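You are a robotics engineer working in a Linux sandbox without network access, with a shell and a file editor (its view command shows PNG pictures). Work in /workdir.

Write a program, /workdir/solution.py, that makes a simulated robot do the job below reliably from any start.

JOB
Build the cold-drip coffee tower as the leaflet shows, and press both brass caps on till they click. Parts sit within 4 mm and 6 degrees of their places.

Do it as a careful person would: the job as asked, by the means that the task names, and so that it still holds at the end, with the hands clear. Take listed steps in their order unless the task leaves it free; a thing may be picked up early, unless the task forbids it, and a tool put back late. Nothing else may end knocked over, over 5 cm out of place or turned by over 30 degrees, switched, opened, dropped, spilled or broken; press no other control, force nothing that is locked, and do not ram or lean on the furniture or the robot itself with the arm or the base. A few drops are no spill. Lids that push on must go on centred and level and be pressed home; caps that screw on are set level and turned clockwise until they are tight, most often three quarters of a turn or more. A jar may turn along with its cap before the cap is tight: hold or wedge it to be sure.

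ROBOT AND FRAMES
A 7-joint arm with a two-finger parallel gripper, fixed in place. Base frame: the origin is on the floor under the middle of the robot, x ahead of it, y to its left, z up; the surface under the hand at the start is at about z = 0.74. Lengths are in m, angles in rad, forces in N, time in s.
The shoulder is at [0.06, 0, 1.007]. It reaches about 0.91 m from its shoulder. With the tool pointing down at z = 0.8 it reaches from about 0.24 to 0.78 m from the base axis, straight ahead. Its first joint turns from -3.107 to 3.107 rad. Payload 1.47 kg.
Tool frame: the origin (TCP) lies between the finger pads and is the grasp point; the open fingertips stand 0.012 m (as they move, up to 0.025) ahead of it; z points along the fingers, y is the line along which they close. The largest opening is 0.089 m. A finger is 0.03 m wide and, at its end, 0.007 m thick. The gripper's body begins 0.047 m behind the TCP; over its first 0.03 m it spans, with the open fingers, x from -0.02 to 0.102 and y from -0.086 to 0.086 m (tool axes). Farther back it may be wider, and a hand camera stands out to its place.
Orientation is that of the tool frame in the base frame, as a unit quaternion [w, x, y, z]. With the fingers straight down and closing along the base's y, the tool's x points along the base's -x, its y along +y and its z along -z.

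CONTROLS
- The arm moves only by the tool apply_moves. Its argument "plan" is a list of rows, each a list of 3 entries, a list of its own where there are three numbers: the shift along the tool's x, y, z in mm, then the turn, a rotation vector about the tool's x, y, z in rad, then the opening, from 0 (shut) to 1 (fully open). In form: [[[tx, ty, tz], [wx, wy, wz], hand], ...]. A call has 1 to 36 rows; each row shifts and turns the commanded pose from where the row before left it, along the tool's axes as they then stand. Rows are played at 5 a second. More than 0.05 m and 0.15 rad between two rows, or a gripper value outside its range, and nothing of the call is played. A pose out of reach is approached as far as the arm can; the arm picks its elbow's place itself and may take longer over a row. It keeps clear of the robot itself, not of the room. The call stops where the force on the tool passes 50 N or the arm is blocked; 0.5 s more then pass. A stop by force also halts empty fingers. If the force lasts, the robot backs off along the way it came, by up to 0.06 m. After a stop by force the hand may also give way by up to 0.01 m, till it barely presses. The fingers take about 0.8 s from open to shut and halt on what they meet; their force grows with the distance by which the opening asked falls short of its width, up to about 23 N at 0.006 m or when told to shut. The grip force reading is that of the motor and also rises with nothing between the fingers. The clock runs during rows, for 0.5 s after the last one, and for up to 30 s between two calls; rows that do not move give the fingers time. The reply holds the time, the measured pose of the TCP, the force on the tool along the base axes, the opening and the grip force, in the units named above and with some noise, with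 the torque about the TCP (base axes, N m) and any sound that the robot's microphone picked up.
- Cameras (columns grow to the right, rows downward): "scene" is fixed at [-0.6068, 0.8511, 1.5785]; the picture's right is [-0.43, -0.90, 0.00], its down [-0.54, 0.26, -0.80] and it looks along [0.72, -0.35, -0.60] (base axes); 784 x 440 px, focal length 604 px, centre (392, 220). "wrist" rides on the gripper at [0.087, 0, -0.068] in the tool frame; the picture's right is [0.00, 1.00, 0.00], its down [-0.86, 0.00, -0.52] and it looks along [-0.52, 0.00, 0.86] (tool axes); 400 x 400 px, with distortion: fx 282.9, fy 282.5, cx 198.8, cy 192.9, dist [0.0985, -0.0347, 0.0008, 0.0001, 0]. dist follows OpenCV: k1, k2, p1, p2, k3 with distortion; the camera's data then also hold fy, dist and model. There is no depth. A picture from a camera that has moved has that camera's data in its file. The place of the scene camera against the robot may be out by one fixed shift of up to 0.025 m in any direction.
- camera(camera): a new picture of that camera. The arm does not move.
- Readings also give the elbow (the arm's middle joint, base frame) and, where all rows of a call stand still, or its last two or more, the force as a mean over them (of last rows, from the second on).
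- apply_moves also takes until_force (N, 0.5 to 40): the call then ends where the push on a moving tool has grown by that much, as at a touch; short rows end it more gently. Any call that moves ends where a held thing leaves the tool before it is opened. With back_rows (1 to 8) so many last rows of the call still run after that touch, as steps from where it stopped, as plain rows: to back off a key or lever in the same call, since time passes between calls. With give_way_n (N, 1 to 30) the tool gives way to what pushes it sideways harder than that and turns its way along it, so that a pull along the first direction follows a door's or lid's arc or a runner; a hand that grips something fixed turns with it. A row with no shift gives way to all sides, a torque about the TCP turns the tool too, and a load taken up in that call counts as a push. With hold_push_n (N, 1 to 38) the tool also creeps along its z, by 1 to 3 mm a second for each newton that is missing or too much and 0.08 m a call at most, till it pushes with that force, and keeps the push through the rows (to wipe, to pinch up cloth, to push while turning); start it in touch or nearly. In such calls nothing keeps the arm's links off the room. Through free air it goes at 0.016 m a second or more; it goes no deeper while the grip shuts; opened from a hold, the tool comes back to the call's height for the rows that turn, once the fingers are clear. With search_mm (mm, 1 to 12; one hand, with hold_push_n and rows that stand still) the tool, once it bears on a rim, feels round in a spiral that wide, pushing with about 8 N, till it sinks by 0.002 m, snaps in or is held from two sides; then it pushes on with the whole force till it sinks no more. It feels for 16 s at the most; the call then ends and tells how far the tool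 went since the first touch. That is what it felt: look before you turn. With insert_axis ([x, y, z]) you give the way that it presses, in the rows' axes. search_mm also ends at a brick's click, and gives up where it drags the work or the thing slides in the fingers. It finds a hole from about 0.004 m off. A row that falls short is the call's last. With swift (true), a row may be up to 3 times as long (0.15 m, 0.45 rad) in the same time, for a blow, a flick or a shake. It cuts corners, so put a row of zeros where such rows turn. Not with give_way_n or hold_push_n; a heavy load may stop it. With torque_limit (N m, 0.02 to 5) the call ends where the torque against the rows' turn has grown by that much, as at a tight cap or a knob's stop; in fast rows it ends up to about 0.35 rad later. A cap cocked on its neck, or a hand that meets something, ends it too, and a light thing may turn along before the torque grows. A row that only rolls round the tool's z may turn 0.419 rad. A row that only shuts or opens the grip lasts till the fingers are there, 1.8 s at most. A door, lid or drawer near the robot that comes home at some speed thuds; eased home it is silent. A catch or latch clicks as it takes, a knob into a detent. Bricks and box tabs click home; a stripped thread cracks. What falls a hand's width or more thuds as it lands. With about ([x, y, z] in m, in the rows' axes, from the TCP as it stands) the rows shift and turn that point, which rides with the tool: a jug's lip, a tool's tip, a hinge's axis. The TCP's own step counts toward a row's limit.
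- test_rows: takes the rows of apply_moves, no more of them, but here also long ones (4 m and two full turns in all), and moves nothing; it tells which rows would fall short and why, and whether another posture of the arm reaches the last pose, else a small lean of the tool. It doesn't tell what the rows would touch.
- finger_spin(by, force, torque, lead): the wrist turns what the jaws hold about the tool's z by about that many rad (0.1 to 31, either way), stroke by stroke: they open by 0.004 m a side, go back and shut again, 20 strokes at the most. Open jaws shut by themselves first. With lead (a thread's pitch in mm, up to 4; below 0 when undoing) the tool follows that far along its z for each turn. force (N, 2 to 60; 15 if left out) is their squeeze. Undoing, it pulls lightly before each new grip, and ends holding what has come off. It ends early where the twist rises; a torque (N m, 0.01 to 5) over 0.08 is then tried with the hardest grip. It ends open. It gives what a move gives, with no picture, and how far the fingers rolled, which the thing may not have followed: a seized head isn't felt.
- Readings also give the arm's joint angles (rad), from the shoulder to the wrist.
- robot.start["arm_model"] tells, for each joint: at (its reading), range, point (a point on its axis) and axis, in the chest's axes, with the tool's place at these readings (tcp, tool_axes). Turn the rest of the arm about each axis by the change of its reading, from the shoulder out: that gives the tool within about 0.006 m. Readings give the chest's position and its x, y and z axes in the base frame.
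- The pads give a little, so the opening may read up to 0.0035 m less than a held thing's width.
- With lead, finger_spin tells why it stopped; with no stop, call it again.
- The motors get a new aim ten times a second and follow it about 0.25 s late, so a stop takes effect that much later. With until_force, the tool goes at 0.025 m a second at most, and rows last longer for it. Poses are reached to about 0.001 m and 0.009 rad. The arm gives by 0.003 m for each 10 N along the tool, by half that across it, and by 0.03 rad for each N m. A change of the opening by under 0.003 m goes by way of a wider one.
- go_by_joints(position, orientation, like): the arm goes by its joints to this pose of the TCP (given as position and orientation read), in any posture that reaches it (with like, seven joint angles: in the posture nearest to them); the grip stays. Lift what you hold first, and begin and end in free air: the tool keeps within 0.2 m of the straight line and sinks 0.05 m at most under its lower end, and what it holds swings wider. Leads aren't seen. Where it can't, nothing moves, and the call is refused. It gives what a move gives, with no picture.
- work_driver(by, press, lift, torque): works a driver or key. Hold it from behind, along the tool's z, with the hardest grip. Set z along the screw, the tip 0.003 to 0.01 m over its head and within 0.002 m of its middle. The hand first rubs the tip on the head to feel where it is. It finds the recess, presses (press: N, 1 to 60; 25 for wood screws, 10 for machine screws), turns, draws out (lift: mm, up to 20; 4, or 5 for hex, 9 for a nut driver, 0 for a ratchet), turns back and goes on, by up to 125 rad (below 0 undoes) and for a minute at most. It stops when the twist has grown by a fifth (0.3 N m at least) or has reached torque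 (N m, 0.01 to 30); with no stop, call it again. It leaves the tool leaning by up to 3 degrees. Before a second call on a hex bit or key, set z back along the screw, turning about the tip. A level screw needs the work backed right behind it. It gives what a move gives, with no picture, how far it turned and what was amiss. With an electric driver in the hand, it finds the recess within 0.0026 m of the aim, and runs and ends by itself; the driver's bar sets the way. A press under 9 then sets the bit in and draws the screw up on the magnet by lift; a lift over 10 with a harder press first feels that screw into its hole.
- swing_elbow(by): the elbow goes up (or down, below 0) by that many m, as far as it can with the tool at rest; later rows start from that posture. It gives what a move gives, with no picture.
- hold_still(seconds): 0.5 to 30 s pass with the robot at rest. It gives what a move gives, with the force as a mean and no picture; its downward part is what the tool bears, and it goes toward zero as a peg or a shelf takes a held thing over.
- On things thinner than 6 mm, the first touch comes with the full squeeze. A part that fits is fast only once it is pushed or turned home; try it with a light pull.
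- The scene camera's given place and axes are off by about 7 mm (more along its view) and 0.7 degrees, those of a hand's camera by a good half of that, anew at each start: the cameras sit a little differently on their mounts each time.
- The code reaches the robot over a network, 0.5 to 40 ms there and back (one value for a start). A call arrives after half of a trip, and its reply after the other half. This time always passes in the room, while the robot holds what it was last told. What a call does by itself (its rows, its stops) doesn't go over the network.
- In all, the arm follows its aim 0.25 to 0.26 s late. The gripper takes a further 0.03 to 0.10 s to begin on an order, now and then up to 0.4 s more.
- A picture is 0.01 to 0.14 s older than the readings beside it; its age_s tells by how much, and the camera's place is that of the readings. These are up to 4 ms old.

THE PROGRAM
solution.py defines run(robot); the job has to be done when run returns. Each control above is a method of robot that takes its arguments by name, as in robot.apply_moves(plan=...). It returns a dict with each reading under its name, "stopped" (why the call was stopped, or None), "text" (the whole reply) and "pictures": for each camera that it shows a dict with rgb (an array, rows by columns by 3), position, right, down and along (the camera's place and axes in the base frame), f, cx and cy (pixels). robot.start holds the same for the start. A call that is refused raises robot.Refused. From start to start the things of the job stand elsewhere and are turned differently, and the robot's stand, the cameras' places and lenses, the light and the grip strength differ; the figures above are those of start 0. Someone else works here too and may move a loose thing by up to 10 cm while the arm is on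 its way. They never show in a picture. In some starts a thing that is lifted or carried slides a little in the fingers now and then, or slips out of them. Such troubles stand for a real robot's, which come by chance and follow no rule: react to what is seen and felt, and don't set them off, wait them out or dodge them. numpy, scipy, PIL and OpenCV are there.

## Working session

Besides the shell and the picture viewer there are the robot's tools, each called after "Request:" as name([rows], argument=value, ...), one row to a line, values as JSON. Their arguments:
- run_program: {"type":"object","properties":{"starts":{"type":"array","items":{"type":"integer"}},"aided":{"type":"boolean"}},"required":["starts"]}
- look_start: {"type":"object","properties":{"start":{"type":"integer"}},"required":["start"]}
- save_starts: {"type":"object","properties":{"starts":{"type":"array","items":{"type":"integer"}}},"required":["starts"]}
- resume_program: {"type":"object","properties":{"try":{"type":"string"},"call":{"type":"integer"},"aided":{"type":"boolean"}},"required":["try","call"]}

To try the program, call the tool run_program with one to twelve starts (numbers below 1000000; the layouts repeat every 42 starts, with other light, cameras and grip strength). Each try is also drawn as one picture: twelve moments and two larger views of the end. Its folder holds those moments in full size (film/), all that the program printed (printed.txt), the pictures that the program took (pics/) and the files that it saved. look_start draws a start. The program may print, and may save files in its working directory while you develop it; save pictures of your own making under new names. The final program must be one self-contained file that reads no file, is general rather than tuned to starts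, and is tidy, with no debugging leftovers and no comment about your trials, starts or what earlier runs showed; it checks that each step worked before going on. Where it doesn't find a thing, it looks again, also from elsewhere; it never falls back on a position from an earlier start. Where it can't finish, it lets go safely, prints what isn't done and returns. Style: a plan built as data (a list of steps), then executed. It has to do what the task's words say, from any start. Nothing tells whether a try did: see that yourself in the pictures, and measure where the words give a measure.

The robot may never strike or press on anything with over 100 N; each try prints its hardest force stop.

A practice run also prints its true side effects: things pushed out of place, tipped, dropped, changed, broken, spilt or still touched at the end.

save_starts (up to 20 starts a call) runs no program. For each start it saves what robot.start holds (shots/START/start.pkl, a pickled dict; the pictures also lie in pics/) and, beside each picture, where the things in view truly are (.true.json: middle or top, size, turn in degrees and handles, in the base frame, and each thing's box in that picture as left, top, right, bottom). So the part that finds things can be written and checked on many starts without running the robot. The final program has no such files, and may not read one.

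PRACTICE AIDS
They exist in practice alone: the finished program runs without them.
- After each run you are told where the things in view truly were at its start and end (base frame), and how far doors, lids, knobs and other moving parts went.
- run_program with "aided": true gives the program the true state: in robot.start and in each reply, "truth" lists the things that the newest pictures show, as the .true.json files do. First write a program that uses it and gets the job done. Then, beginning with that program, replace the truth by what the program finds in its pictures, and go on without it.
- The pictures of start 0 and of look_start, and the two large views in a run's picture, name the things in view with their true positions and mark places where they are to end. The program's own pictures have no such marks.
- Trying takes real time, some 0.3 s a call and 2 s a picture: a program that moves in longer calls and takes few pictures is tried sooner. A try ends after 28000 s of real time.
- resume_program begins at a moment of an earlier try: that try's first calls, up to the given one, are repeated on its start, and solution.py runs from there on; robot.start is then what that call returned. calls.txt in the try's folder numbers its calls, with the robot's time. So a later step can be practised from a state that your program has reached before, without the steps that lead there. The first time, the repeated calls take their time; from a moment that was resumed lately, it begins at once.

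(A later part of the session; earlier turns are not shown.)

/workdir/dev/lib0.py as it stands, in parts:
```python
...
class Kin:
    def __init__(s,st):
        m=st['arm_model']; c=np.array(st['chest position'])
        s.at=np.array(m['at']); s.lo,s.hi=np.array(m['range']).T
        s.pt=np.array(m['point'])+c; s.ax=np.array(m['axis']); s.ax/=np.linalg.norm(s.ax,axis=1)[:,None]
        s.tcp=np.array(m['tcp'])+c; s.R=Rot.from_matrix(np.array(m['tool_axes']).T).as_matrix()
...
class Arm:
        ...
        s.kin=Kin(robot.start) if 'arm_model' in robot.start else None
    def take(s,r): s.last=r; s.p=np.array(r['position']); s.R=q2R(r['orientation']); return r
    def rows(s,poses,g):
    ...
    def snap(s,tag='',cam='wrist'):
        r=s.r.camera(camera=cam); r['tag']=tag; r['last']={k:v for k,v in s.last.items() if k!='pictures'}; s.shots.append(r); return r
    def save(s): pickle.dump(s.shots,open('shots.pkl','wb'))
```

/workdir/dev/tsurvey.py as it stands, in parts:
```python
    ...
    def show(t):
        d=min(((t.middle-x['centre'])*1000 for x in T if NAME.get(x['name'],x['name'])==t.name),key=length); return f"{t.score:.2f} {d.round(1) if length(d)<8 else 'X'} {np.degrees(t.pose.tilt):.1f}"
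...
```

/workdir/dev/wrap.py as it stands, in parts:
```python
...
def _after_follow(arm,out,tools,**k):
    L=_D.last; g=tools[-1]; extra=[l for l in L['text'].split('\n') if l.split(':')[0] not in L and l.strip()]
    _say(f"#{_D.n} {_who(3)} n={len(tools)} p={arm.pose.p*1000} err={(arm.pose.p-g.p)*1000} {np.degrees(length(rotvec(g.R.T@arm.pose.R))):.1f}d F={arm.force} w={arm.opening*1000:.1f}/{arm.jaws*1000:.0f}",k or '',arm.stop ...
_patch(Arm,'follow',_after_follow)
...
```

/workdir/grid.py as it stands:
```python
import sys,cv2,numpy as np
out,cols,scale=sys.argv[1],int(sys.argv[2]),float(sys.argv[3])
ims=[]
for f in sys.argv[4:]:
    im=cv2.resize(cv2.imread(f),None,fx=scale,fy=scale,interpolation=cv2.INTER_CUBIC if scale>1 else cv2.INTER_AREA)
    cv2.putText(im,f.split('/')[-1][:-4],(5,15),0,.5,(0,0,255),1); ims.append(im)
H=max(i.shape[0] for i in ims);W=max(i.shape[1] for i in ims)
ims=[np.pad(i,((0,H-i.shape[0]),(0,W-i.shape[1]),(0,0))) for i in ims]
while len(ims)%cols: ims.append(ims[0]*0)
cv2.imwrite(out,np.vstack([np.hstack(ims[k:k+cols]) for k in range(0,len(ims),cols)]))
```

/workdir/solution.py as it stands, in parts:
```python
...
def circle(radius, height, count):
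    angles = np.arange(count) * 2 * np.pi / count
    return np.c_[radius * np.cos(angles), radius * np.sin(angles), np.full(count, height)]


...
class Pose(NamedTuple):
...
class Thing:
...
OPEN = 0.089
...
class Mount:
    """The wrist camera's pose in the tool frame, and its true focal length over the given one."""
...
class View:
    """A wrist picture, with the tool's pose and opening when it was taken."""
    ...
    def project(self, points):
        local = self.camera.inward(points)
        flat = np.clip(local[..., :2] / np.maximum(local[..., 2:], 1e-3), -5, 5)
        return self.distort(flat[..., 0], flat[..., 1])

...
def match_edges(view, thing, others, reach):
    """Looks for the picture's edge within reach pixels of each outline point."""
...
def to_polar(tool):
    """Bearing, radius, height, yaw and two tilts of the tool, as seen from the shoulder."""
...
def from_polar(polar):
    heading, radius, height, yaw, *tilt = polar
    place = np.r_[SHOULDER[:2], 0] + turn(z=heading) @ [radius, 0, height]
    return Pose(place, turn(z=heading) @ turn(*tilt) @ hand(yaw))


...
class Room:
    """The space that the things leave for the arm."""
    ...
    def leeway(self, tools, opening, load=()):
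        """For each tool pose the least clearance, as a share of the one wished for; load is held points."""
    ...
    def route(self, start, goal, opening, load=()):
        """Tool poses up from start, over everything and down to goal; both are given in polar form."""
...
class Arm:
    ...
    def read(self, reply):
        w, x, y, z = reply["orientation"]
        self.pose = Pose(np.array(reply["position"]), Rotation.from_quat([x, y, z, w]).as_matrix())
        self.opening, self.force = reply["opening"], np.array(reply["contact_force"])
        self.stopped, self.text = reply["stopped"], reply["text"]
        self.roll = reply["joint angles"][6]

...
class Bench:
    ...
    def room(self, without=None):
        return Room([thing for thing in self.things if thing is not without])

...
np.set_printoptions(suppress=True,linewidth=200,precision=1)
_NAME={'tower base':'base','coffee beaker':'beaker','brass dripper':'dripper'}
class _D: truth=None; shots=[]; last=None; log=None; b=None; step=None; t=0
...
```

View /workdir/runs/009_start1/film.png

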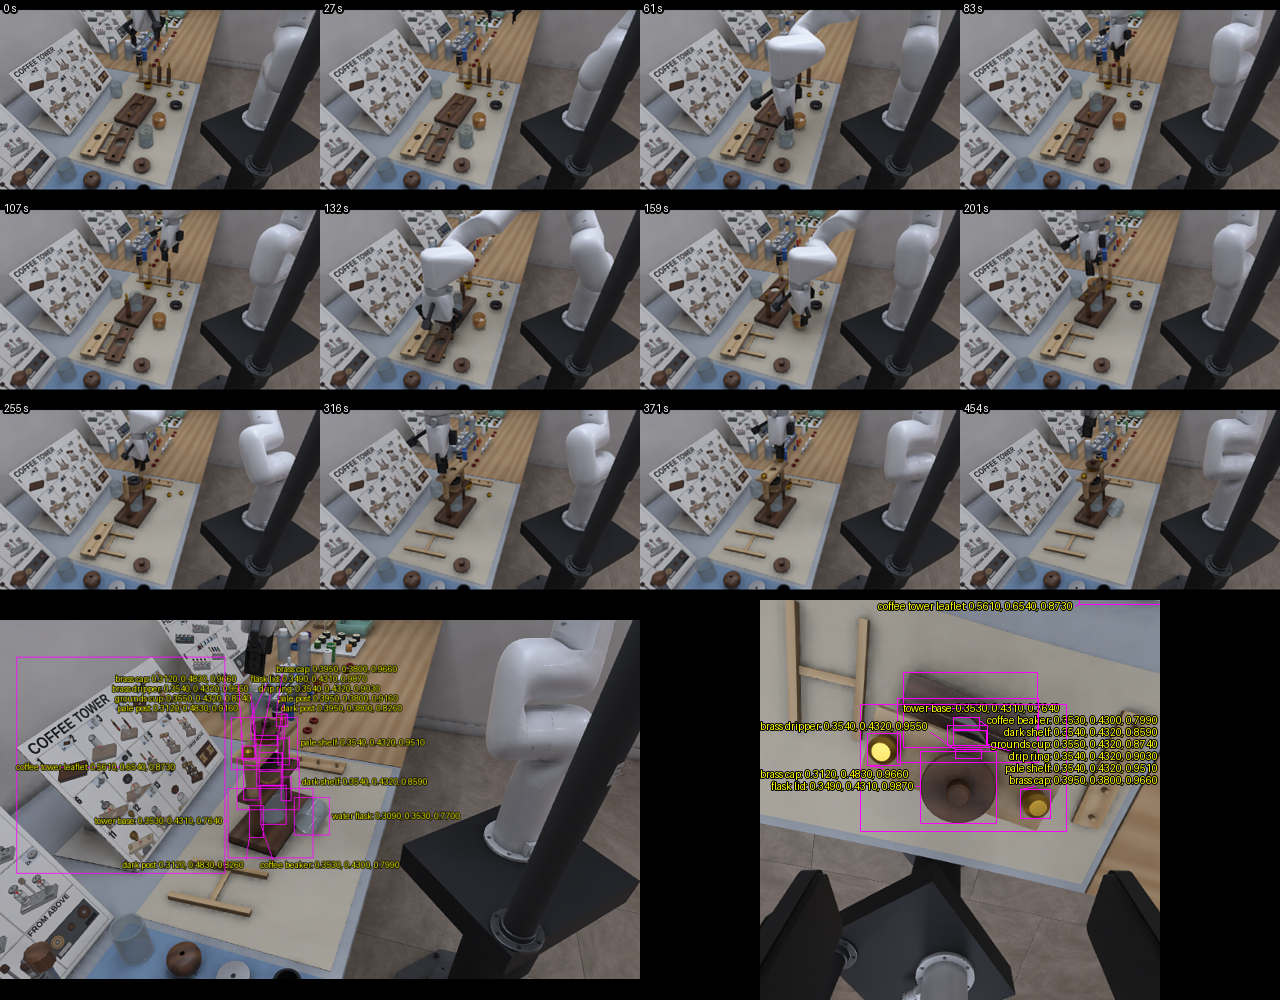

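```bash
cd /workdir && sed -n '/mount/,/== fit dark post -1/p' runs/009_start1/log.txt | cut -c1-230 | sed 's/joints allow.*//' 
```

```text
  55.2 mount [-2.6 -1.3 12.6] [ 4.2 -3.9  1.8] 0.9994 missing [] cpu 17.838772995
  55.2     base s=0.83 at [352.9 431.2 764.3] tilt 0.0 dT=[-0.1  0.2  0.3] tiltT=0
  55.2     pale shelf s=0.92 at [261.5 628.1 759.9] tilt 0.7 dT=[-0.5  0.1  0.9] tiltT=0
  55.2     drip ring s=0.92 at [299.3 258.9 749.3] tilt 0.6 dT=[-0.7 -0.1 -0.7] tiltT=0
  55.2     dark post s=0.85 at [469.6 200.8 810.3] tilt 0.2 dT=[-0.4 -0.2  1.3] tiltT=0
  55.2     dark shelf s=0.84 at [199.8 560.1 759.6] tilt 0.2 dT=[-0.2  0.1  0.6] tiltT=0
  55.2     brass cap s=0.83 at [383.1 246.3 750.6] tilt 1.4 dT=[0.1 0.3 0.6] tiltT=0
  55.2     pale post s=0.82 at [575.6 307.6 799. ] tilt 0.1 dT=[ 0.6  0.6 -1. ] tiltT=0
  55.2     dark post s=0.81 at [504.9 236.3 810.3] tilt 0.1 dT=[-0.1  0.3  1.3] tiltT=0
  55.2     brass cap s=0.78 at [367.9 186.8 750.8] tilt 0.8 dT=[-0.1 -0.2  0.8] tiltT=0
  55.2     dripper s=0.76 at [485.5 310.  759.3] tilt 1.7 dT=[-0.5 -0.  -0.7] tiltT=0
  55.2     flask lid s=0.75 at [ 81.5 527.7 756.4] tilt 3.7 dT=[-0.5 -0.3  1.4] tiltT=0
  55.2     pale post s=0.75 at [540.3 272.  799.7] tilt 0.2 dT=[ 0.3  0.  -0.3] tiltT=0
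  55.2     beaker s=0.64 at [170.4 470.8 780.2] tilt 0.5 dT=[ 0.4 -0.2 -0.8] tiltT=0
  55.2     mesh filter s=0.63 at [415.9 138.  756.1] tilt 6.3 dT=[0.9 1.  0.1] tiltT=0
  55.2     water flask s=0.56 at [499.8 470.  778.5] tilt 0.1 dT=[-0.2  0.  -0.5] tiltT=0
  55.2     grounds cup s=0.49 at [225.1 385.  768.5] tilt 0.3 dT=[-0.9  0.  -0.5] tiltT=0
  55.2     leaflet s=0.67 at [497.2 582.1 741.3] tilt 0.0 
  55.2     peg board s=0.68 at [522.  254.2 745.3] tilt 0.0 
  55.2 == fit beaker 0
  60.7 #25 travel<hover_over<pick n=12 p=[172.7 467.7 872.5] err=[ 2.6 -3.2  0.7] 0.3d F=[ 0.6 -1.3 -0.1] w=88.8/89   
  60.7 #26 look hover_over<pick<fit
  60.7     fit hover_over beaker moved [-0.1  0.2  0. ] [ 0.2  0.3 -0. ] s=0.90/1.00 tilt 0.1 dT=[ 0.3 -0.  -0.8] tiltT=0
  61.9 #27 pick<fit n=2 p=[172.8 467.7 872.5] err=[0.1 0.  0. ] 0.0d F=[-0.6  0.   0.1] w=68.0/68   
  64.4 #28 pick<fit n=10 p=[168.7 472.  824.1] err=[-1.5  1.  -0.7] 0.3d F=[ 0.7 -0.3  0.1] w=68.0/68 {'until_force': 5}  
  65.3 #29 pick<fit n=2 p=[169.7 471.7 817.9] err=[-0.5  0.7  1.1] 0.4d F=[-0.6  0.7  0.3] w=68.0/68 {'until_force': 5}  
  65.3 #30 look pick<fit
  67.0 #31 pick<fit n=2 p=[169.8 471.7 818. ] err=[0.1 0.  0.1] 0.1d F=[-0.3 -0.5 -0.5] w=55.7/0   
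  67.0 #32 look pick<fit
  67.0     fit feel_held beaker moved [-0.5  0.6  0.5] [-0.1  0.2  0. ] s=0.79/0.75 tilt 0.1 dT=[-0.1  0.6 -0.3] tiltT=0
  68.4 #33 pick<fit n=4 p=[170.1 473.4 852.3] err=[ 0.2  1.7 -0.7] 0.1d F=[-0.3 -0.8 -0.6] w=55.7/0   
  71.1 #34 travel<seat_held<fit n=11 p=[352.4 432.3 860.9] err=[-0.4  1.  -0.7] 0.5d F=[-0.4 -0.4 -1.3] w=55.7/0   
  71.1 #35 look seat_held<fit
  71.1     fit feel_held beaker moved [-0.1 -0.1 -0.1] [-0.  0. -0.] s=0.74/0.75 tilt 0.3 dT=[ 0.4 -0.1  0.5] tiltT=0
  71.1     fit seat_held base moved [-0.  -0.2  0. ] [-0. -0. -0.] s=0.92/0.71 tilt 0.0 dT=[-0.1 -0.   0.3] tiltT=0
  71.9 #36 seat_held<fit n=1 p=[353.  430.8 852.1] err=[ 0.1 -0.4  0.4] 0.2d F=[-0.2  1.2 -0.9] w=55.7/0   
  72.6 #37 seat_held<fit n=1 p=[353.3 430.7 847.5] err=[ 0.4 -0.5 -0.2] 0.2d F=[ 0.7  0.1 -1.1] w=55.7/0   
  73.3 #38 seat_held<fit n=1 p=[352.3 431.1 845. ] err=[-0.6 -0.1  0.3] 0.5d F=[ 0.   0.4 -1. ] w=55.7/0   
  75.4 #39 seat_held<fit n=9 p=[352.7 430.8 836.1] err=[-0.2 -0.4  8.4] 0.1d F=[ 0.  -0.6  0. ] w=55.2/0 {'until_force': 5} stopped in row 8: the force on the tool changed by as much as was asked; the commanded pose now lies on th
  76.5 #40 release<fit n=2 p=[352.7 430.8 836.1] err=[0. 0. 0.] 0.0d F=[-0.9  0.  -0.4] w=68.1/68   
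  77.8 #41 release<fit n=4 p=[351.3 429.5 890.9] err=[-1.4 -1.3 -0.2] 0.2d F=[0.4 0.2 0.1] w=68.1/68   
  79.2 #42 release<fit n=2 p=[351.3 429.6 891. ] err=[0.  0.1 0.1] 0.0d F=[-0.3 -0.3 -0.7] w=88.6/89   
  79.2 #43 look fit
  79.2     fit fit beaker moved [-0.  -0.5 -0. ] [ 0. -0.  0.] s=0.93/0.74 tilt 0.0 dT=[-0.2  0.5 -0.7] tiltT=0
  79.2 == fit dark post 1
  81.6 #44 travel<hover_over<pick n=9 p=[505.9 236.5 913.6] err=[ 1.   0.1 -1.7] 0.2d F=[-0.7  0.6 -0.1] w=88.6/89   
  81.6 #45 look hover_over<pick<fit
  81.6     fit hover_over dark post moved [ 0.4  0.1 -0. ] [0.1 0.1 0. ] s=0.80/0.88 tilt 0.2 dT=[0.2 0.4 1.3] tiltT=0
  83.2 #46 pick<fit n=2 p=[505.8 236.6 913.5] err=[-0.1  0.1 -0.1] 0.0d F=[-0.4 -0.8  0. ] w=33.8/34   
  86.5 #47 pick<fit n=14 p=[505.3 236.4 847.2] err=[-0.  -0.   1.9] 0.3d F=[-0.8  0.6 -0.4] w=33.8/34 {'until_force': 5}  
  87.4 #48 pick<fit n=2 p=[504.9 236.6 836.2] err=[-0.4  0.2 -1.1] 0.3d F=[-1.   0.5  0. ] w=33.8/34 {'until_force': 5}  
  87.4 #49 look pick<fit
  88.8 #50 pick<fit n=2 p=[505.5 237.1 836.5] err=[0.6 0.5 0.3] 0.4d F=[ 0.2 -0.3 -0.4] w=21.7/0   
  88.8 #51 look pick<fit
  88.8     fit feel_held dark post moved [-2.  -0.7 -1.2] [ 0.  -0.7 -0. ] s=0.80/0.46 tilt 0.5 dT=[-0.7 -1.3 -0.9] tiltT=0
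  90.1 #52 pick<fit n=4 p=[505.6 237.4 872.6] err=[0.4 0.3 1.1] 0.0d F=[-0.5 -0.6 -0.5] w=21.7/0   
  93.7 #53 travel<seat_held<fit n=15 p=[313.2 483.5 891.4] err=[ 0.2 -1.3 -3.2] 0.3d F=[ 0.2 -0.1  0. ] w=21.7/0   
  93.7 #54 look seat_held<fit
  93.7     fit feel_held dark post moved [-0.2 -0.2 -0.2] [ 0.2 -0.  -0. ] s=0.78/0.56 tilt 0.2 dT=[-0.6 -1.1 -1.2] tiltT=1
  93.7     fit seat_held base moved [ 0.1 -0.3  0. ] [ 0.  -0.   0.1] s=0.74/0.53 tilt 0.0 dT=[-0.  -0.3  0.3] tiltT=0
  94.5 #55 seat_held<fit n=1 p=[312.6 486.1 886.6] err=[-0.7  1.4  1.7] 0.3d F=[ 0.1  0.5 -0.6] w=21.7/0   
  95.2 #56 seat_held<fit n=1 p=[312.6 484.8 881.1] err=[-0.7  0.1  0.2] 0.4d F=[ 0.   0.5 -0.8] w=21.7/0   
  95.9 #57 seat_held<fit n=1 p=[314.1 485.1 878.7] err=[0.8 0.4 0.8] 0.4d F=[ 0.  -0.1 -0.5] w=21.7/0   
  99.6 #58 seat_held<fit n=17 p=[313.8 484.5 852.2] err=[ 0.5 -0.2  7.3] 0.3d F=[-2.   1.6  0.7] w=21.7/0 {'until_force': 5} stopped in row 16: the force on the tool changed by as much as was asked; the commanded pose now lies on 
 100.7 #59 release<fit n=2 p=[314.5 483.9 852.4] err=[ 0.7 -0.6  0.2] 0.5d F=[ 0.  -0.7  0.5] w=34.5/34   
 102.4 #60 release<fit n=6 p=[313.9 483.7 929.9] err=[-0.6 -0.2 -0.5] 0.1d F=[ 0.3  0.  -0.6] w=34.5/34   
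 103.9 #61 release<fit n=2 p=[313.9 483.7 930.3] err=[0.  0.  0.4] 0.0d F=[ 0.4  0.5 -0.5] w=88.8/89   
 103.9 #62 look fit
 103.9     fit fit dark post moved [-0.  -0.1 -0. ] [0. 0. 0.] s=0.58/0.88 tilt 0.0 dT=[-0.5  0.  -0.7] tiltT=0
 103.9 == fit dark post -1
```

```bash
cd /workdir && sed -i "s/if l.split(':')\[0\] not in L and l.strip()\]/if l.split(':')[0] not in L and l.strip() and not l.startswith(('joints allow','stopped'))]/; s/k or '',arm.stopped or ''/k or '',(arm.stopped or '').replace('the force on the tool changed by as much as was asked','TOUCH').split('; the commanded')[0]/" dev/wrap.py; grep -m1 'stopped in' runs/009_start1/log.txt | cut -c120-; for s in 1 2; do echo; grep -E "==|fit (feel|fit)|stopped" runs/009_start$s/log.txt | sed 's/stopped in.*//; s/{.until.*//' | cut -c8-170 | sed -n '/dark shelf 0/,$p' | grep -v feel_held; done
```

```text
: 5} stopped in row 8: the force on the tool changed by as much as was asked; the commanded pose now lies on the row's line, as far along as the tool got 

== fit dark shelf 0
#96 seat_held<fit n=22 p=[361.8 418.3 878.4] err=[-0.6 -0.6  8.4] 0.4d F=[-0.1 -0.5  0.1] w=56.1/0 
    fit fit dark shelf moved [ 0.4 -0.3 -0. ] [-0.  -0.  -0.4] s=0.77/0.85 tilt 0.0 dT=[ 0.2  0.5 -0.7] tiltT=0
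== fit grounds cup 0
#115 seat_held<fit n=13 p=[355.4 431.4 898.4] err=[2.  0.8 4.5] 0.4d F=[0.7 0.  0.2] w=55.8/0 
    fit fit grounds cup moved [ 0.7  0.5 -0. ] [ 0. -0.  0.] s=0.34/0.81 tilt 0.0 dT=[-1.   0.1  4.3] tiltT=0
== fit mesh filter 0
#134 seat_held<fit n=24 p=[357.8 432.5 915.4] err=[2.7 0.9 8.3] 0.3d F=[-0.6 -0.1  0.7] w=12.9/0 
    fit fit mesh filter moved [0. 0. 0.] [0. 0. 0.] s=0.00/0.00 tilt 0.0 dT=[-2.7  1.1 -0.7] tiltT=0
== fit drip ring 0
#153 seat_held<fit n=9 p=[354.2 431.1 924.6] err=[0.1 0.  4.5] 0.3d F=[-0.1  0.1  0.6] w=55.6/0 
    fit fit drip ring moved [ 0.8  1.2 -0. ] [-0.  0. -0.] s=0.41/0.79 tilt 0.0 dT=[0.3 0.7 4.3] tiltT=0
== fit pale post 1
#172 seat_held<fit n=17 p=[313.5 483.5 944.5] err=[1.6 0.3 7.8] 0.2d F=[0.5 0.4 0.7] w=21.5/0 
    fit fit pale post moved [ 0.6 -0.4 -0. ] [ 0.  0. -0.] s=0.85/0.87 tilt 0.0 dT=[ 0.1 -0.6  0.3] tiltT=0
== fit pale post -1
#191 seat_held<fit n=16 p=[397.7 380.8 942.9] err=[ 1.4 -0.1  7.8] 0.3d F=[-0.3  0.5  1.1] w=21.7/0 
    fit fit pale post moved [-0.2 -0.4 -0. ] [ 0.  0. -0.] s=0.83/0.88 tilt 0.0 dT=[-0.   0.2 -0.7] tiltT=0
== fit pale shelf 0
#210 seat_held<fit n=17 p=[355.7 430.7 969.6] err=[1.4 1.3 8.3] 0.3d F=[-1.2  0.1  0.7] w=56.1/0 
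    fit fit pale shelf moved [0.6 1.  0. ] [-0.  -0.   0.2] s=0.87/0.94 tilt 0.0 dT=[ 0.4  0.1 -0.7] tiltT=0
== fit brass cap 1
#229 seat_held<fit n=11 p=[312.9 483.  987.4] err=[1.3 0.8 9.3] 0.4d F=[-0.4 -0.3 -0.6] w=21.5/0 
    fit fit brass cap moved [-0.1  0.1  0. ] [-0. -0. -0.] s=0.80/0.85 tilt 0.0 dT=[-0.3 -0.8 -0.2] tiltT=0
== press brass cap 1
#235 press n=10 p=[313.7 481.5 999.4] err=[ 1.8 -0.6  4.8] 0.1d F=[-0.8  0.7  0.4] w=0.0/0 
== fit brass cap -1
#261 seat_held<fit n=11 p=[395.9 381.8 986.9] err=[0.6 1.2 9.3] 0.3d F=[-0.2 -0.3  0.5] w=21.9/0 
    fit fit brass cap moved [-0.4 -0.8  0. ] [0. 0. 0.] s=0.71/0.85 tilt 0.0 dT=[-0.7 -1.1 -0.2] tiltT=0
== press brass cap -1
#267 press n=10 p=[393.9 380.8 999.3] err=[-0.8  1.1  4.7] 0.3d F=[-0.3  0.1  0.2] w=0.1/0 
== fit dripper 0
#293 seat_held<fit n=16 p=[355.8 434.  983.6] err=[1.7 2.3 8.5] 0.2d F=[-0.3 -0.3 -0.7] w=42.0/0 
    fit fit dripper moved [0.5 1.1 0. ] [-0.  0. -0.] s=0.70/0.77 tilt 0.0 dT=[ 0.4 -0.3  0.3] tiltT=0
== fit water flask 0
#312 seat_held<fit n=11 p=[ 354.2  433.  1033.5] err=[-0.5  0.1  6.3] 0.2d F=[-0.5  0.4 -0.1] w=57.3/0 
    fit fit water flask moved [-0.1  0.5  0. ] [-0.  0.  0.] s=0.58/0.87 tilt 0.0 dT=[0.5 0.1 2.3] tiltT=0
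== fit flask lid 0
    fit fit flask lid moved [-0.4  0.6 -0. ] [ 0. -0.  0.] s=0.07/0.69 tilt 0.0 dT=[ 5.2  3.3 58.3] tiltT=0

== fit dark shelf 0
#96 seat_held<fit n=22 p=[343.4 435.1 877.4] err=[-0.1  0.5  8.3] 0.2d F=[-0.4  0.1  0.1] w=56.1/0 
    fit fit dark shelf moved [ 0.1  0.2 -0. ] [-0.  -0.   0.1] s=0.84/0.93 tilt 0.0 dT=[ 0.2 -0.5  0.3] tiltT=0
== fit grounds cup 0
#115 seat_held<fit n=13 p=[344.  435.8 899.2] err=[0.5 0.1 4.1] 0.2d F=[-0.6 -0.2  0. ] w=55.3/0 
    fit fit grounds cup moved [ 0.8  1.1 -0. ] [0. 0. 0.] s=0.49/0.81 tilt 0.0 dT=[-0.1  0.3  4.3] tiltT=0
== fit mesh filter 0
#134 seat_held<fit n=24 p=[344.9 436.7 916.9] err=[ 0.8  0.5 10.8] 0.3d F=[-0.4  0.   1. ] w=12.7/0 
    fit fit mesh filter moved [0. 0. 0.] [0. 0. 0.] s=0.00/0.00 tilt 0.0 dT=[-1.4 -0.6 -0.7] tiltT=0
== fit drip ring 0
#153 seat_held<fit n=9 p=[344.5 436.8 925.1] err=[0.8 0.7 4.3] 0.1d F=[ 0.  -0.2  0.8] w=55.9/0 
    fit fit drip ring moved [ 1.1  1.3 -0. ] [-0.  0. -0.] s=0.53/0.79 tilt 0.0 dT=[0.9 0.6 4.3] tiltT=0
== fit pale post 1
#172 seat_held<fit n=16 p=[296.9 483.4 945. ] err=[0.5 0.2 7.6] 0.2d F=[-0.2 -0.2 -0.7] w=21.6/0 
    fit fit pale post moved [ 0.1 -0.6 -0. ] [-0.  0.  0.] s=0.84/0.87 tilt 0.0 dT=[ 0.1 -0.4  0.3] tiltT=0
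== fit pale post -1
#191 seat_held<fit n=16 p=[389.9 388.  944.6] err=[-0.2 -0.5  7.5] 0.1d F=[ 0.6 -0.9  0.2] w=21.3/0 
    fit fit pale post moved [-0.1 -0.3 -0. ] [-0.  0. -0.] s=0.78/0.88 tilt 0.0 dT=[-0.5 -0.1  0.3] tiltT=0
== fit pale shelf 0
#210 seat_held<fit n=17 p=[343.3 435.  967.9] err=[0.5 0.3 8.1] 0.4d F=[-0.1 -0.4  0.6] w=56.3/0 
    fit fit pale shelf moved [0.  0.1 0. ] [-0.  -0.  -0.2] s=0.91/0.95 tilt 0.0 dT=[-0.3 -0.1  0.3] tiltT=0
== fit brass cap 1
#229 seat_held<fit n=11 p=[294.  481.3 988.9] err=[ 0.4  0.6 10.3] 0.2d F=[-0.2  0.7 -0.2] w=22.2/0 
    fit fit brass cap moved [-0.3  0.7  0. ] [0. 0. 0.] s=0.87/0.84 tilt 0.0 dT=[-0.6 -0.1 -0.2] tiltT=0
== press brass cap 1
#235 press n=10 p=[295.7 481.2 999.4] err=[-0.   0.   4.8] 0.1d F=[ 0.2 -0.2  0.9] w=0.0/0 
== fit brass cap -1
#261 seat_held<fit n=11 p=[389.8 388.7 988.2] err=[0.5 0.7 9.3] 0.2d F=[0.9 0.6 0.7] w=22.2/0 
    fit fit brass cap moved [-0.4 -0.2  0. ] [ 0.  0. -0.] s=0.79/0.85 tilt 0.0 dT=[-0.2 -0.3 -0.2] tiltT=0
== press brass cap -1
#267 press n=10 p=[388.9 388.3 999.4] err=[-0.4  0.4  4.8] 0.6d F=[-0.4 -0.7  0.1] w=0.1/0 
== fit dripper 0
#293 seat_held<fit n=16 p=[343.1 436.7 984.3] err=[0.2 1.5 8.6] 0.3d F=[ 0.4 -0.3 -0.2] w=41.9/0 
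    fit fit dripper moved [-0.1  0.8  0. ] [-0.  0. -0.] s=0.80/0.77 tilt 0.0 dT=[-0.4 -0.5  0.3] tiltT=0
== fit water flask 0
#312 seat_held<fit n=11 p=[ 342.6  436.5 1033.8] err=[-0.1  0.2  6.4] 0.3d F=[ 0.3 -0.2  0.3] w=57.2/0 
    fit fit water flask moved [ 0.2  0.7 -0. ] [-0.  0.  0.] s=0.55/0.87 tilt 0.0 dT=[-0.5  0.4  2.3] tiltT=0
== fit flask lid 0
    fit fit flask lid moved [-1.6 -1.1  0. ] [-0.  0.  0.] s=0.06/0.69 tilt 0.0 dT=[-1.9 -0.8 58.3] tiltT=0
```

```bash
cd /workdir && sed -n '/== press brass cap 1/,/== fit/p;/== fit water/,/== fit flask/p' runs/009_start1/log.txt | cut -c1-260 | sed 's/stopped in.*/STOP/'
```

```text
 325.2 == press brass cap 1
 326.4 #234 travel<press n=3 p=[ 312.9  483.2 1012.5] err=[ 1.   1.1 -1.1] 0.3d F=[ 0.8  0.6 -0.8] w=0.0/0   
 328.8 #235 press n=10 p=[313.7 481.5 999.4] err=[ 1.8 -0.6  4.8] 0.1d F=[-0.8  0.7  0.4] w=0.0/0 {'until_force': 4} STOP
 329.9 #236 press n=3 p=[313.6 481.5 999.3] err=[-0.1  0.   0.9] 0.1d F=[ 0.3 -0.3  3.2] w=0.0/0   
 331.0 #237 press n=3 p=[313.6 481.6 999.3] err=[0.  0.1 1. ] 0.0d F=[-0.7 -0.9  4.1] w=0.0/0   
 332.1 #238 press n=3 p=[313.7 481.9 999.3] err=[0.1 0.3 1. ] 0.0d F=[ 0.3 -0.2  6.2] w=0.0/0   
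 333.3 #239 press n=3 p=[313.7 482.5 999.2] err=[0.  0.6 0.9] 0.2d F=[-0.2 -0.5  6.7] w=0.0/0   
 334.4 #240 press n=3 p=[314.5 482.8 999.4] err=[0.8 0.3 1.2] 0.1d F=[ 0.3 -0.4  9.5] w=0.0/0   
 335.5 #241 press n=3 p=[314.7 482.9 999.3] err=[0.2 0.1 0.9] 0.2d F=[-0.7 -0.8 11.7] w=0.0/0   
 336.6 #242 press n=3 p=[314.4 483.2 999.3] err=[-0.3  0.3  1. ] 0.2d F=[-0.9 -1.  13.3] w=0.0/0   
 337.8 #243 press n=3 p=[313.5 483.1 999.2] err=[-0.9 -0.1  0.9] 0.0d F=[ 0.  -1.8 15.1] w=0.0/0   
 338.9 #244 press n=3 p=[313.7 483.7 999.3] err=[0.2 0.6 1.1] 0.2d F=[ 0.1 -2.  17.3] w=0.0/0   
 340.0 #245 press n=3 p=[313.7 483.7 999.3] err=[0. 0. 1.] 0.0d F=[-0.3 -2.2 17. ] w=0.0/0   
 340.9 #246 press n=1 p=[ 311.3  480.6 1006.2] err=[ -0.6  -1.5 -12.4] 0.3d F=[-0.2  0.  -0.3] w=0.0/0   
 340.9 == fit brass cap -1
 402.1 == fit water flask 0
 407.8 #298 travel<hover_over<pick n=25 p=[496.6 470.5 867.4] err=[-3.2  0.5 -0.3] 0.2d F=[0.2 0.5 1. ] w=88.6/89   
 407.8 #299 look hover_over<pick<fit
 407.8     fit hover_over water flask moved [ 0.4 -0.2 -0. ] [ 0.2 -0.1  0. ] s=0.65/1.00 tilt 0.2 dT=[ 0.2 -0.2 -0.5] tiltT=0
 409.0 #300 pick<fit n=2 p=[496.6 470.5 867.4] err=[0. 0. 0.] 0.0d F=[-0.8  0.2 -0.3] w=70.0/70   
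 411.5 #301 pick<fit n=10 p=[505.1 467.5 820. ] err=[ 4.9 -2.1 -0.7] 0.3d F=[-0.5  1.6  0.1] w=70.0/70 {'until_force': 5}  
 412.4 #302 pick<fit n=2 p=[499.  469.8 814. ] err=[-1.2  0.2  1.3] 0.6d F=[ 0.1  0.  -0.8] w=70.0/70 {'until_force': 5}  
 412.4 #303 look pick<fit
 413.8 #304 pick<fit n=2 p=[498.8 469.8 813.5] err=[-0.2  0.  -0.5] 0.1d F=[ 1.3  0.1 -0.8] w=57.3/0   
 413.8 #305 look pick<fit
 413.8     fit feel_held water flask moved [-0.8  0.8 -0.1] [ 0.1 -0.5 -0. ] s=0.52/0.77 tilt 0.6 dT=[ 0.4  0.6 -0.6] tiltT=1
 415.2 #306 pick<fit n=4 p=[498.8 469.3 847.5] err=[ 0.3 -0.3 -1. ] 0.1d F=[-0.1  0.9 -1. ] w=57.3/0   
 421.6 #307 travel<seat_held<fit n=29 p=[ 355.5  435.5 1066.5] err=[0.7 2.3 1.1] 0.3d F=[ 0.1  0.6 -1.4] w=57.3/0   
 421.6 #308 look seat_held<fit
 421.6     fit feel_held water flask moved [0.4 0.2 0.3] [ 0. -0.  0.] s=0.67/0.77 tilt 0.3 dT=[-0.6  0.  -0.4] tiltT=0
 421.6     fit seat_held base moved [ 0.2 -0.2 -0. ] [-0.   0.  -0.1] s=0.72/0.41 tilt 0.0 dT=[ 0.1 -0.2  0.3] tiltT=0
 422.5 #309 seat_held<fit n=1 p=[ 355.4  432.9 1054.1] err=[ 0.7  0.  -1.1] 0.3d F=[-0.2  0.9 -0.2] w=57.3/0   
 423.2 #310 seat_held<fit n=1 p=[ 355.   432.7 1052.4] err=[ 0.3 -0.2  1.2] 0.5d F=[ 0.5 -0.5 -1.5] w=57.3/0   
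 423.9 #311 seat_held<fit n=1 p=[ 354.7  432.7 1048.4] err=[ 0.  -0.2  0.2] 0.3d F=[-0.7 -0.7 -1.1] w=57.3/0   
 426.6 #312 seat_held<fit n=11 p=[ 354.2  433.  1033.5] err=[-0.5  0.1  6.3] 0.2d F=[-0.5  0.4 -0.1] w=57.3/0 {'until_force': 5} STOP
 427.8 #313 release<fit n=2 p=[ 354.9  432.6 1033.6] err=[ 0.7 -0.4  0.1] 0.4d F=[-0.1 -0.3  0.6] w=69.6/70   
 429.1 #314 release<fit n=4 p=[ 352.3  432.3 1087.7] err=[-2.6 -0.3 -0.9] 0.0d F=[ 0.3 -1.  -0.2] w=69.6/70   
 430.2 #315 release<fit n=2 p=[ 352.3  432.3 1087.7] err=[0. 0. 0.] 0.0d F=[ 0.3  0.2 -0.7] w=88.9/89   
 430.2 #316 look fit
 430.2     fit fit water flask moved [-0.1  0.5  0. ] [-0.  0.  0.] s=0.58/0.87 tilt 0.0 dT=[0.5 0.1 2.3] tiltT=0
 430.2 == fit flask lid 0
```

```bash
cd /workdir && sed -n '/== fit flask/,$p' runs/009_start1/log.txt | cut -c1-200 | sed 's/stopped in.*/STOP/' | head -14; python - <<'E'
import pickle
for s in (1,2):
    S=pickle.load(open(f'runs/009_start{s}/shots.pkl','rb'))
    for x in S[-7:]: print(x['n'],[ (t['centre'],t['tilt']) for t in x['truth'] if t['name']=='water flask'])
E
tail -22 runs/009_start1/calls.txt | cut -c1-200 | head -8; python grid.py v/a.png 4 0.9 runs/009_start1/pics/{308,316,318,327}_wrist.png runs/009_start2/pics/{308,316,318,327}_wrist.png; grep -h -i -E "sound|click|thud" runs/009_start?/log.txt | cut -c1-260
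```

```text
 430.2 == fit flask lid 0
 433.8 #317 travel<hover_over<pick n=14 p=[ 80.7 523.  838.7] err=[-1.  -0.8 -0.4] 0.3d F=[0.4 0.4 0.4] w=88.9/89   
 433.8 #318 look hover_over<pick<fit
 433.8     fit hover_over flask lid moved [ 0.6  0.5 -0. ] [ 0. -0.  0.] s=0.73/0.69 tilt 3.7 dT=[0.1 0.1 1.4] tiltT=0
 435.4 #319 pick<fit n=2 p=[ 81.4 523.4 838.9] err=[0.7 0.4 0.2] 0.0d F=[ 0.5 -0.6  0.2] w=30.1/30   
 437.9 #320 pick<fit n=10 p=[ 83.2 522.5 793.2] err=[ 0.9 -1.8  1.1] 0.3d F=[0.9 0.7 0.2] w=30.1/30 {'until_force': 5}  
 438.8 #321 pick<fit n=2 p=[ 82.3 524.1 785. ] err=[ 0.  -0.2  0.9] 0.2d F=[ 0.5 -0.5 -0.1] w=30.1/30 {'until_force': 5}  
 438.8 #322 look pick<fit
 440.2 #323 pick<fit n=2 p=[ 81.8 524.2 785.1] err=[-0.5  0.1  0.1] 0.0d F=[-0.6  1.4  0.5] w=17.5/0   
 440.2 #324 look pick<fit
 440.2     fit feel_held flask lid moved [-0.4 -0.4  0.4] [-0.9  0.   0. ] s=0.57/0.44 tilt 2.8 dT=[-0.3 -0.3  0.7] tiltT=0
 441.7 #325 pick<fit n=4 p=[ 84.2 524.1 819. ] err=[ 2.2  1.6 -1.1] 0.2d F=[-1.2  0.3  0.9] w=17.5/0   
 445.5 #326 travel<seat_held<fit n=16 p=[ 352.4  428.9 1103.1] err=[-0.9 -2.4  3.3] 0.5d F=[-0.4 -0.5  0.1] w=17.5/0   
 445.5 #327 look seat_held<fit
308 [([0.356, 0.435, 1.032], 0)]
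316 [([0.354, 0.433, 0.998], 0)]
318 [([0.309, 0.353, 0.77], 90)]
322 [([0.309, 0.353, 0.77], 90)]
324 [([0.309, 0.353, 0.77], 90)]
327 [([0.309, 0.353, 0.77], 90)]
335 [([0.309, 0.353, 0.77], 90)]
308 [([0.344, 0.435, 1.03], 1)]
316 [([0.343, 0.436, 0.998], 0)]
318 [([0.421, 0.221, 0.771], 90)]
322 [([0.421, 0.221, 0.771], 90)]
324 [([0.421, 0.221, 0.771], 90)]
327 [([0.421, 0.221, 0.771], 90)]
335 [([0.421, 0.221, 0.771], 90)]
314 429.1 s apply_moves
315 430.2 s apply_moves
316 430.2 s camera
317 433.8 s apply_moves
318 433.8 s camera
319 435.4 s apply_moves
320 437.9 s apply_moves
321 438.8 s apply_moves[ WARN:0@0.008] global loadsave.cpp:275 findDecoder imread_('runs/009_start1/pics/308_wrist.png'): can't open/read file: check file path/integrity
Traceback (most recent call last):
  File "/workdir/grid.py", line 5, in <module>
    im=cv2.resize(cv2.imread(f),None,fx=scale,fy=scale,interpolation=cv2.INTER_CUBIC if scale>1 else cv2.INTER_AREA)
cv2.error: OpenCV(4.12.0) /io/opencv/modules/imgproc/src/resize.cpp:4208: error: (-215:Assertion failed) !ssize.empty() in function 'resize'
```

View /workdir/v/a.png

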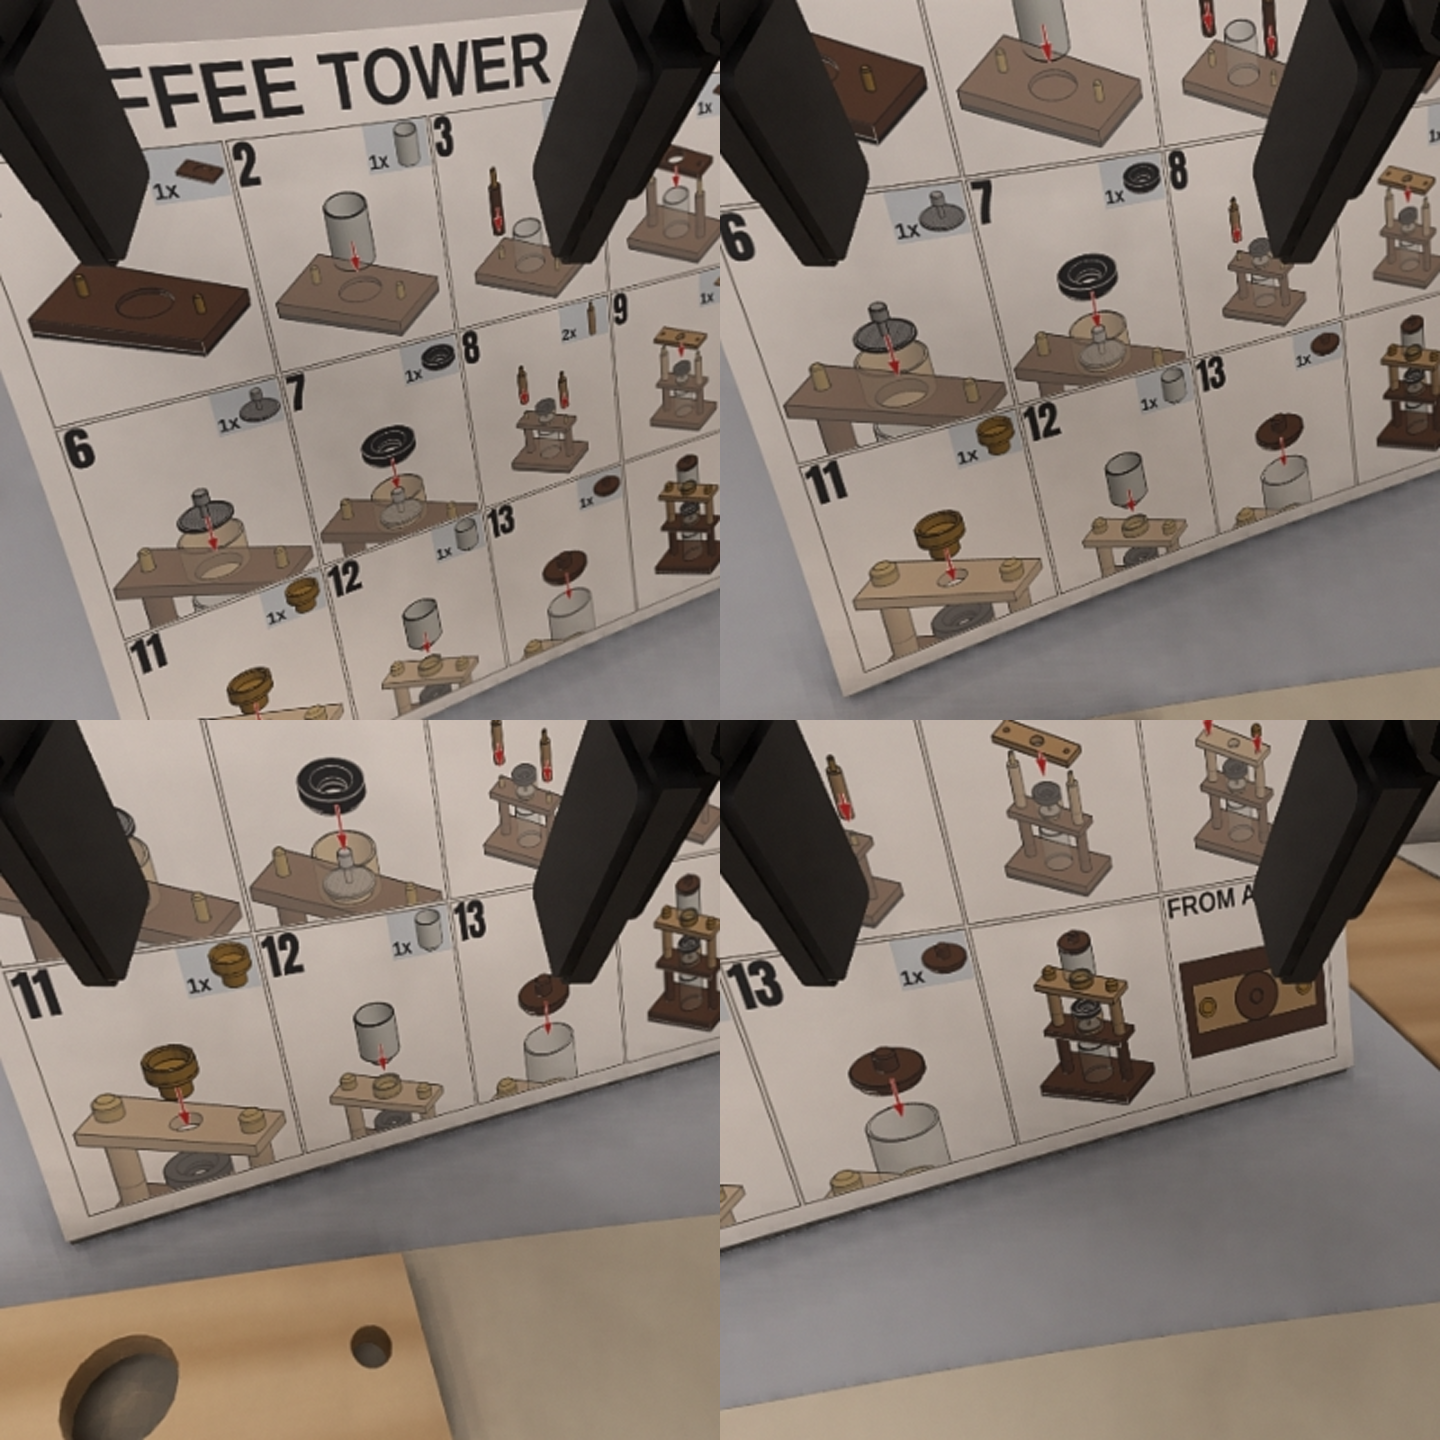

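```bash
cd /workdir && export OMP_NUM_THREADS=1 OPENBLAS_NUM_THREADS=1; cat > dev/ld.py <<'E'
import sys,pickle,time,glob,json,os
exec(''.join(open(f).read() for f in sorted(glob.glob('/workdir/src/*.py'))))
np.set_printoptions(suppress=True,linewidth=200,precision=2)
NAME={'tower base':'base','coffee beaker':'beaker','brass dripper':'dripper'}
def tool_of(r):
    w,x,y,z=r['orientation']; return Pose(np.array(r['position']),Rotation.from_quat([x,y,z,w]).as_matrix())
def load(run): return {s['n']:s for s in pickle.load(open(glob.glob(f'/workdir/runs/{run}/shots.pkl')[-1],'rb'))}
def mount_of(s):
    m=Mount(); m.pose=Pose(*s['mount'][:2]); m.zoom=s['mount'][2]; return m
def view_of(s,m=None): return View(s['pictures']['wrist'],tool_of(s['last']),s['last']['opening'],m or mount_of(s))
def things_of(s): return [Thing(n,Pose(p,R)) for n,p,R,h in s['things']]
def draw(s,things=None,scale=1,crop=None,m=None):
    v=view_of(s,m); im=cv2.resize(s['pictures']['wrist']['rgb'][...,::-1].copy(),None,fx=scale,fy=scale,interpolation=cv2.INTER_CUBIC)
    for t in things or []:
        e=match_edges(v,t,things,1.5)
        for p,g in zip(v.project(e.points),e.gaps): cv2.circle(im,tuple(((p+.5)*scale-.5).round().astype(int).tolist()),1 if scale>2 else 0,(0,255,0) if abs(g)<.8 else (0,0,255),-1)
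    if crop is not None:
        c,h=crop; c=(v.project(c)*scale).astype(int); h=int(h*scale); im=np.pad(im,((h,h),(h,h),(0,0))); c=np.clip(c,0,int(400*scale)); im=im[c[1]:c[1]+2*h,c[0]:c[0]+2*h].copy()
    cv2.putText(im,str(s['n']),(3,13),0,.45,(0,0,255),1); return im
def sheet(ims,cols,out='/workdir/v/a.png'):
    ims=list(ims)
    while len(ims)%cols: ims.append(ims[0]*0)
    cv2.imwrite(out,np.vstack([np.hstack(ims[k:k+cols]) for k in range(0,len(ims),cols)]))
E
cat > show.py <<'E'
exec(open('/workdir/dev/ld.py').read())
# show.py run cols scale overlay(0/1) n...
S=load(sys.argv[1]); sheet([draw(S[int(n)],things_of(S[int(n)]) if int(sys.argv[4]) else None,float(sys.argv[3])) for n in sys.argv[5:]],int(sys.argv[2]))
E
python - <<'E'
exec(open('dev/ld.py').read())
S=load('009_start1'); T=things_of(S[318]); room=Room(T); a,b=tool_of(S[316]['last']),tool_of(S[318]['last'])
r=room.route(to_polar(a),to_polar(b),OPEN); print(room.leeway(r,OPEN)); 
print(room.leeway([from_polar(x) for x in np.linspace(to_polar(a),to_polar(r[3]),30)],OPEN))
E
cat dev/lib0.py > solution.py; cat >> solution.py <<'E'
def run(robot):
    def go(d,g,n=3,**k):
        r=robot.apply_moves(plan=[[[0,0,d],[0,0,0],g]]+[[[0,0,0],[0,0,0],g]]*(n-1),**k)
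        print(d,r['position'],r['contact_force'],r['opening'],r['stopped'],{k:v for k,v in r.items() if k not in robot.start},[l for l in r['text'].split('\n') if l.split(':')[0] not in r])
    go(4,0);go(3,0)
    for i in range(9): go(1,0)
    for i in range(9): go(2,0)
E
```

```text
[1. 1. 1. 1. 1. 1. 1. 1. 1. 1. 1. 1.]
[1.   1.   1.   1.   1.   1.   1.   1.   1.   1.   1.   1.   1.   1.   1.   0.82 0.13 0.06 0.12 0.97 1.   1.   1.   1.   1.   1.   1.   1.   1.   1.  ]
```

Request:
resume_program(try="009_start1", call=228, aided=true)

```text
start 1: the program ran to its end; ended at 341 s after 20 calls; force stops 0; side effects: cd finial0 is still touched; cd shelf high is still touched; picture: runs/010_start1/film.png
truly, at the start (base frame, m): tower base middle [0.353, 0.431, 0.764], turned -51.0 degrees; coffee beaker middle [0.17, 0.471, 0.781], turned 49.0 degrees; dark post middle [0.47, 0.201, 0.809], turned -45.0 degrees; pale post middle [0.54, 0.272, 0.8], turned -45.0 degrees; dark post middle [0.505, 0.236, 0.809], turned -45.0 degrees; pale post middle [0.575, 0.307, 0.8], turned -45.0 degrees; dark shelf middle [0.2, 0.56, 0.759], turned -42.0 degrees; pale shelf middle [0.262, 0.628, 0.759], turned -42.0 degrees; grounds cup middle [0.226, 0.385, 0.769], turned -63.0 degrees; mesh filter middle [0.415, 0.137, 0.756], turned 132.0 degrees; drip ring middle [0.3, 0.259, 0.75], turned -33.0 degrees; brass dripper middle [0.486, 0.31, 0.76], turned 138.0 degrees; water flask middle [0.5, 0.47, 0.779], turned 71.0 degrees; flask lid middle [0.082, 0.528, 0.755], turned -12.0 degrees; brass cap middle [0.368, 0.187, 0.75], turned 70.0 degrees; brass cap middle [0.383, 0.246, 0.75], turned 15.0 degrees
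truly, at the end (base frame, m): tower base middle [0.353, 0.431, 0.764], turned -51.0 degrees; coffee beaker middle [0.353, 0.43, 0.798], turned 28.0 degrees; dark post middle [0.395, 0.38, 0.826], turned -26.0 degrees; pale post middle [0.313, 0.485, 0.916], turned -45.0 degrees; dark post middle [0.312, 0.484, 0.826], turned -17.0 degrees; pale post middle [0.396, 0.382, 0.917], turned -107.0 degrees; dark shelf middle [0.354, 0.433, 0.86], turned -51.0 degrees; pale shelf middle [0.355, 0.434, 0.952], turned 129.0 degrees; grounds cup middle [0.355, 0.433, 0.875], turned -94.0 degrees; mesh filter middle [0.356, 0.433, 0.886], turned 152.0 degrees; drip ring middle [0.355, 0.433, 0.904], turned 6.0 degrees; brass dripper middle [0.486, 0.31, 0.76], turned 138.0 degrees; water flask middle [0.5, 0.47, 0.779], turned 71.0 degrees; flask lid middle [0.082, 0.528, 0.755], turned -12.0 degrees; brass cap middle [0.313, 0.486, 0.966], turned 102.0 degrees; brass cap middle [0.383, 0.246, 0.75], turned 15.0 degrees
4 [0.3121, 0.4827, 0.996] [0.0, -1.2, -0.9] 0.0215 None {'mean force': [-0.04, 0.35, -0.35]} []
3 [0.312, 0.4826, 0.9939] [0.6, 0.4, -0.2] 0.0215 None {'mean force': [0.01, -0.15, -0.45]} []
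1 [0.311, 0.4831, 0.9928] [-0.4, 0.0, -0.4] 0.0215 None {'mean force': [-0.17, 0.21, -0.18]} []
1 [0.3119, 0.4826, 0.9924] [-0.8, -0.2, -0.5] 0.0215 None {'mean force': [0.1, -0.06, -0.1]} []
1 [0.3119, 0.4826, 0.9912] [-0.1, -0.5, -0.1] 0.0215 None {'mean force': [0.23, 0.2, -0.6]} []
1 [0.312, 0.4825, 0.9902] [0.2, -0.5, -0.7] 0.0215 None {'mean force': [-0.05, 0.1, -0.69]} []
1 [0.3124, 0.4835, 0.989] [-0.4, -0.5, -0.7] 0.0215 None {'mean force': [0.05, 0.08, -0.41]} []
1 [0.3124, 0.4835, 0.9885] [-0.9, 0.4, 1.3] 0.0215 None {'mean force': [0.26, 0.09, 0.62]} []
1 [0.3123, 0.4834, 0.9883] [-0.4, -0.5, 1.8] 0.0215 None {'mean force': [-0.54, -0.18, 1.83]} []
1 [0.3126, 0.4831, 0.9874] [-0.9, -0.1, 2.9] 0.0215 None {'mean force': [-0.87, 0.62, 2.83], 'heard': 'snap'} []
1 [0.3129, 0.4833, 0.9874] [-0.8, 0.4, 4.7] 0.0215 None {'mean force': [-0.66, 0.15, 4.39]} []
2 [0.3133, 0.4839, 0.9871] [-2.0, -0.4, 8.3] 0.0215 None {'mean force': [-0.3, -0.08, 8.69]} []
2 [0.3134, 0.4846, 0.9873] [-0.4, -1.4, 11.2] 0.0215 None {'mean force': [-0.64, -0.93, 11.56]} []
2 [0.3133, 0.4845, 0.9863] [0.1, -1.0, 13.9] 0.0215 None {'mean force': [0.07, -0.76, 13.64]} []
2 [0.3133, 0.4846, 0.985] [0.6, -0.3, 15.1] 0.0215 None {'mean force': [0.16, -1.53, 14.37]} []
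2 [0.3132, 0.4847, 0.9841] [0.5, -2.5, 15.2] 0.0215 None {'mean force': [0.04, -1.07, 15.17]} []
2 [0.313, 0.4852, 0.9829] [0.2, -2.3, 18.2] 0.0215 None {'mean force': [-0.13, -1.2, 17.73]} []
2 [0.313, 0.4856, 0.9829] [0.4, -3.1, 19.4] 0.0215 None {'mean force': [-0.32, -2.28, 19.63]} []
2 [0.3127, 0.4856, 0.9828] [0.0, -1.8, 23.0] 0.0215 None {'mean force': [0.05, -2.16, 23.07]} []
2 [0.3128, 0.486, 0.9826] [-0.7, -3.6, 28.0] 0.0215 None {'mean force': [-0.28, -2.89, 27.86]} []
```

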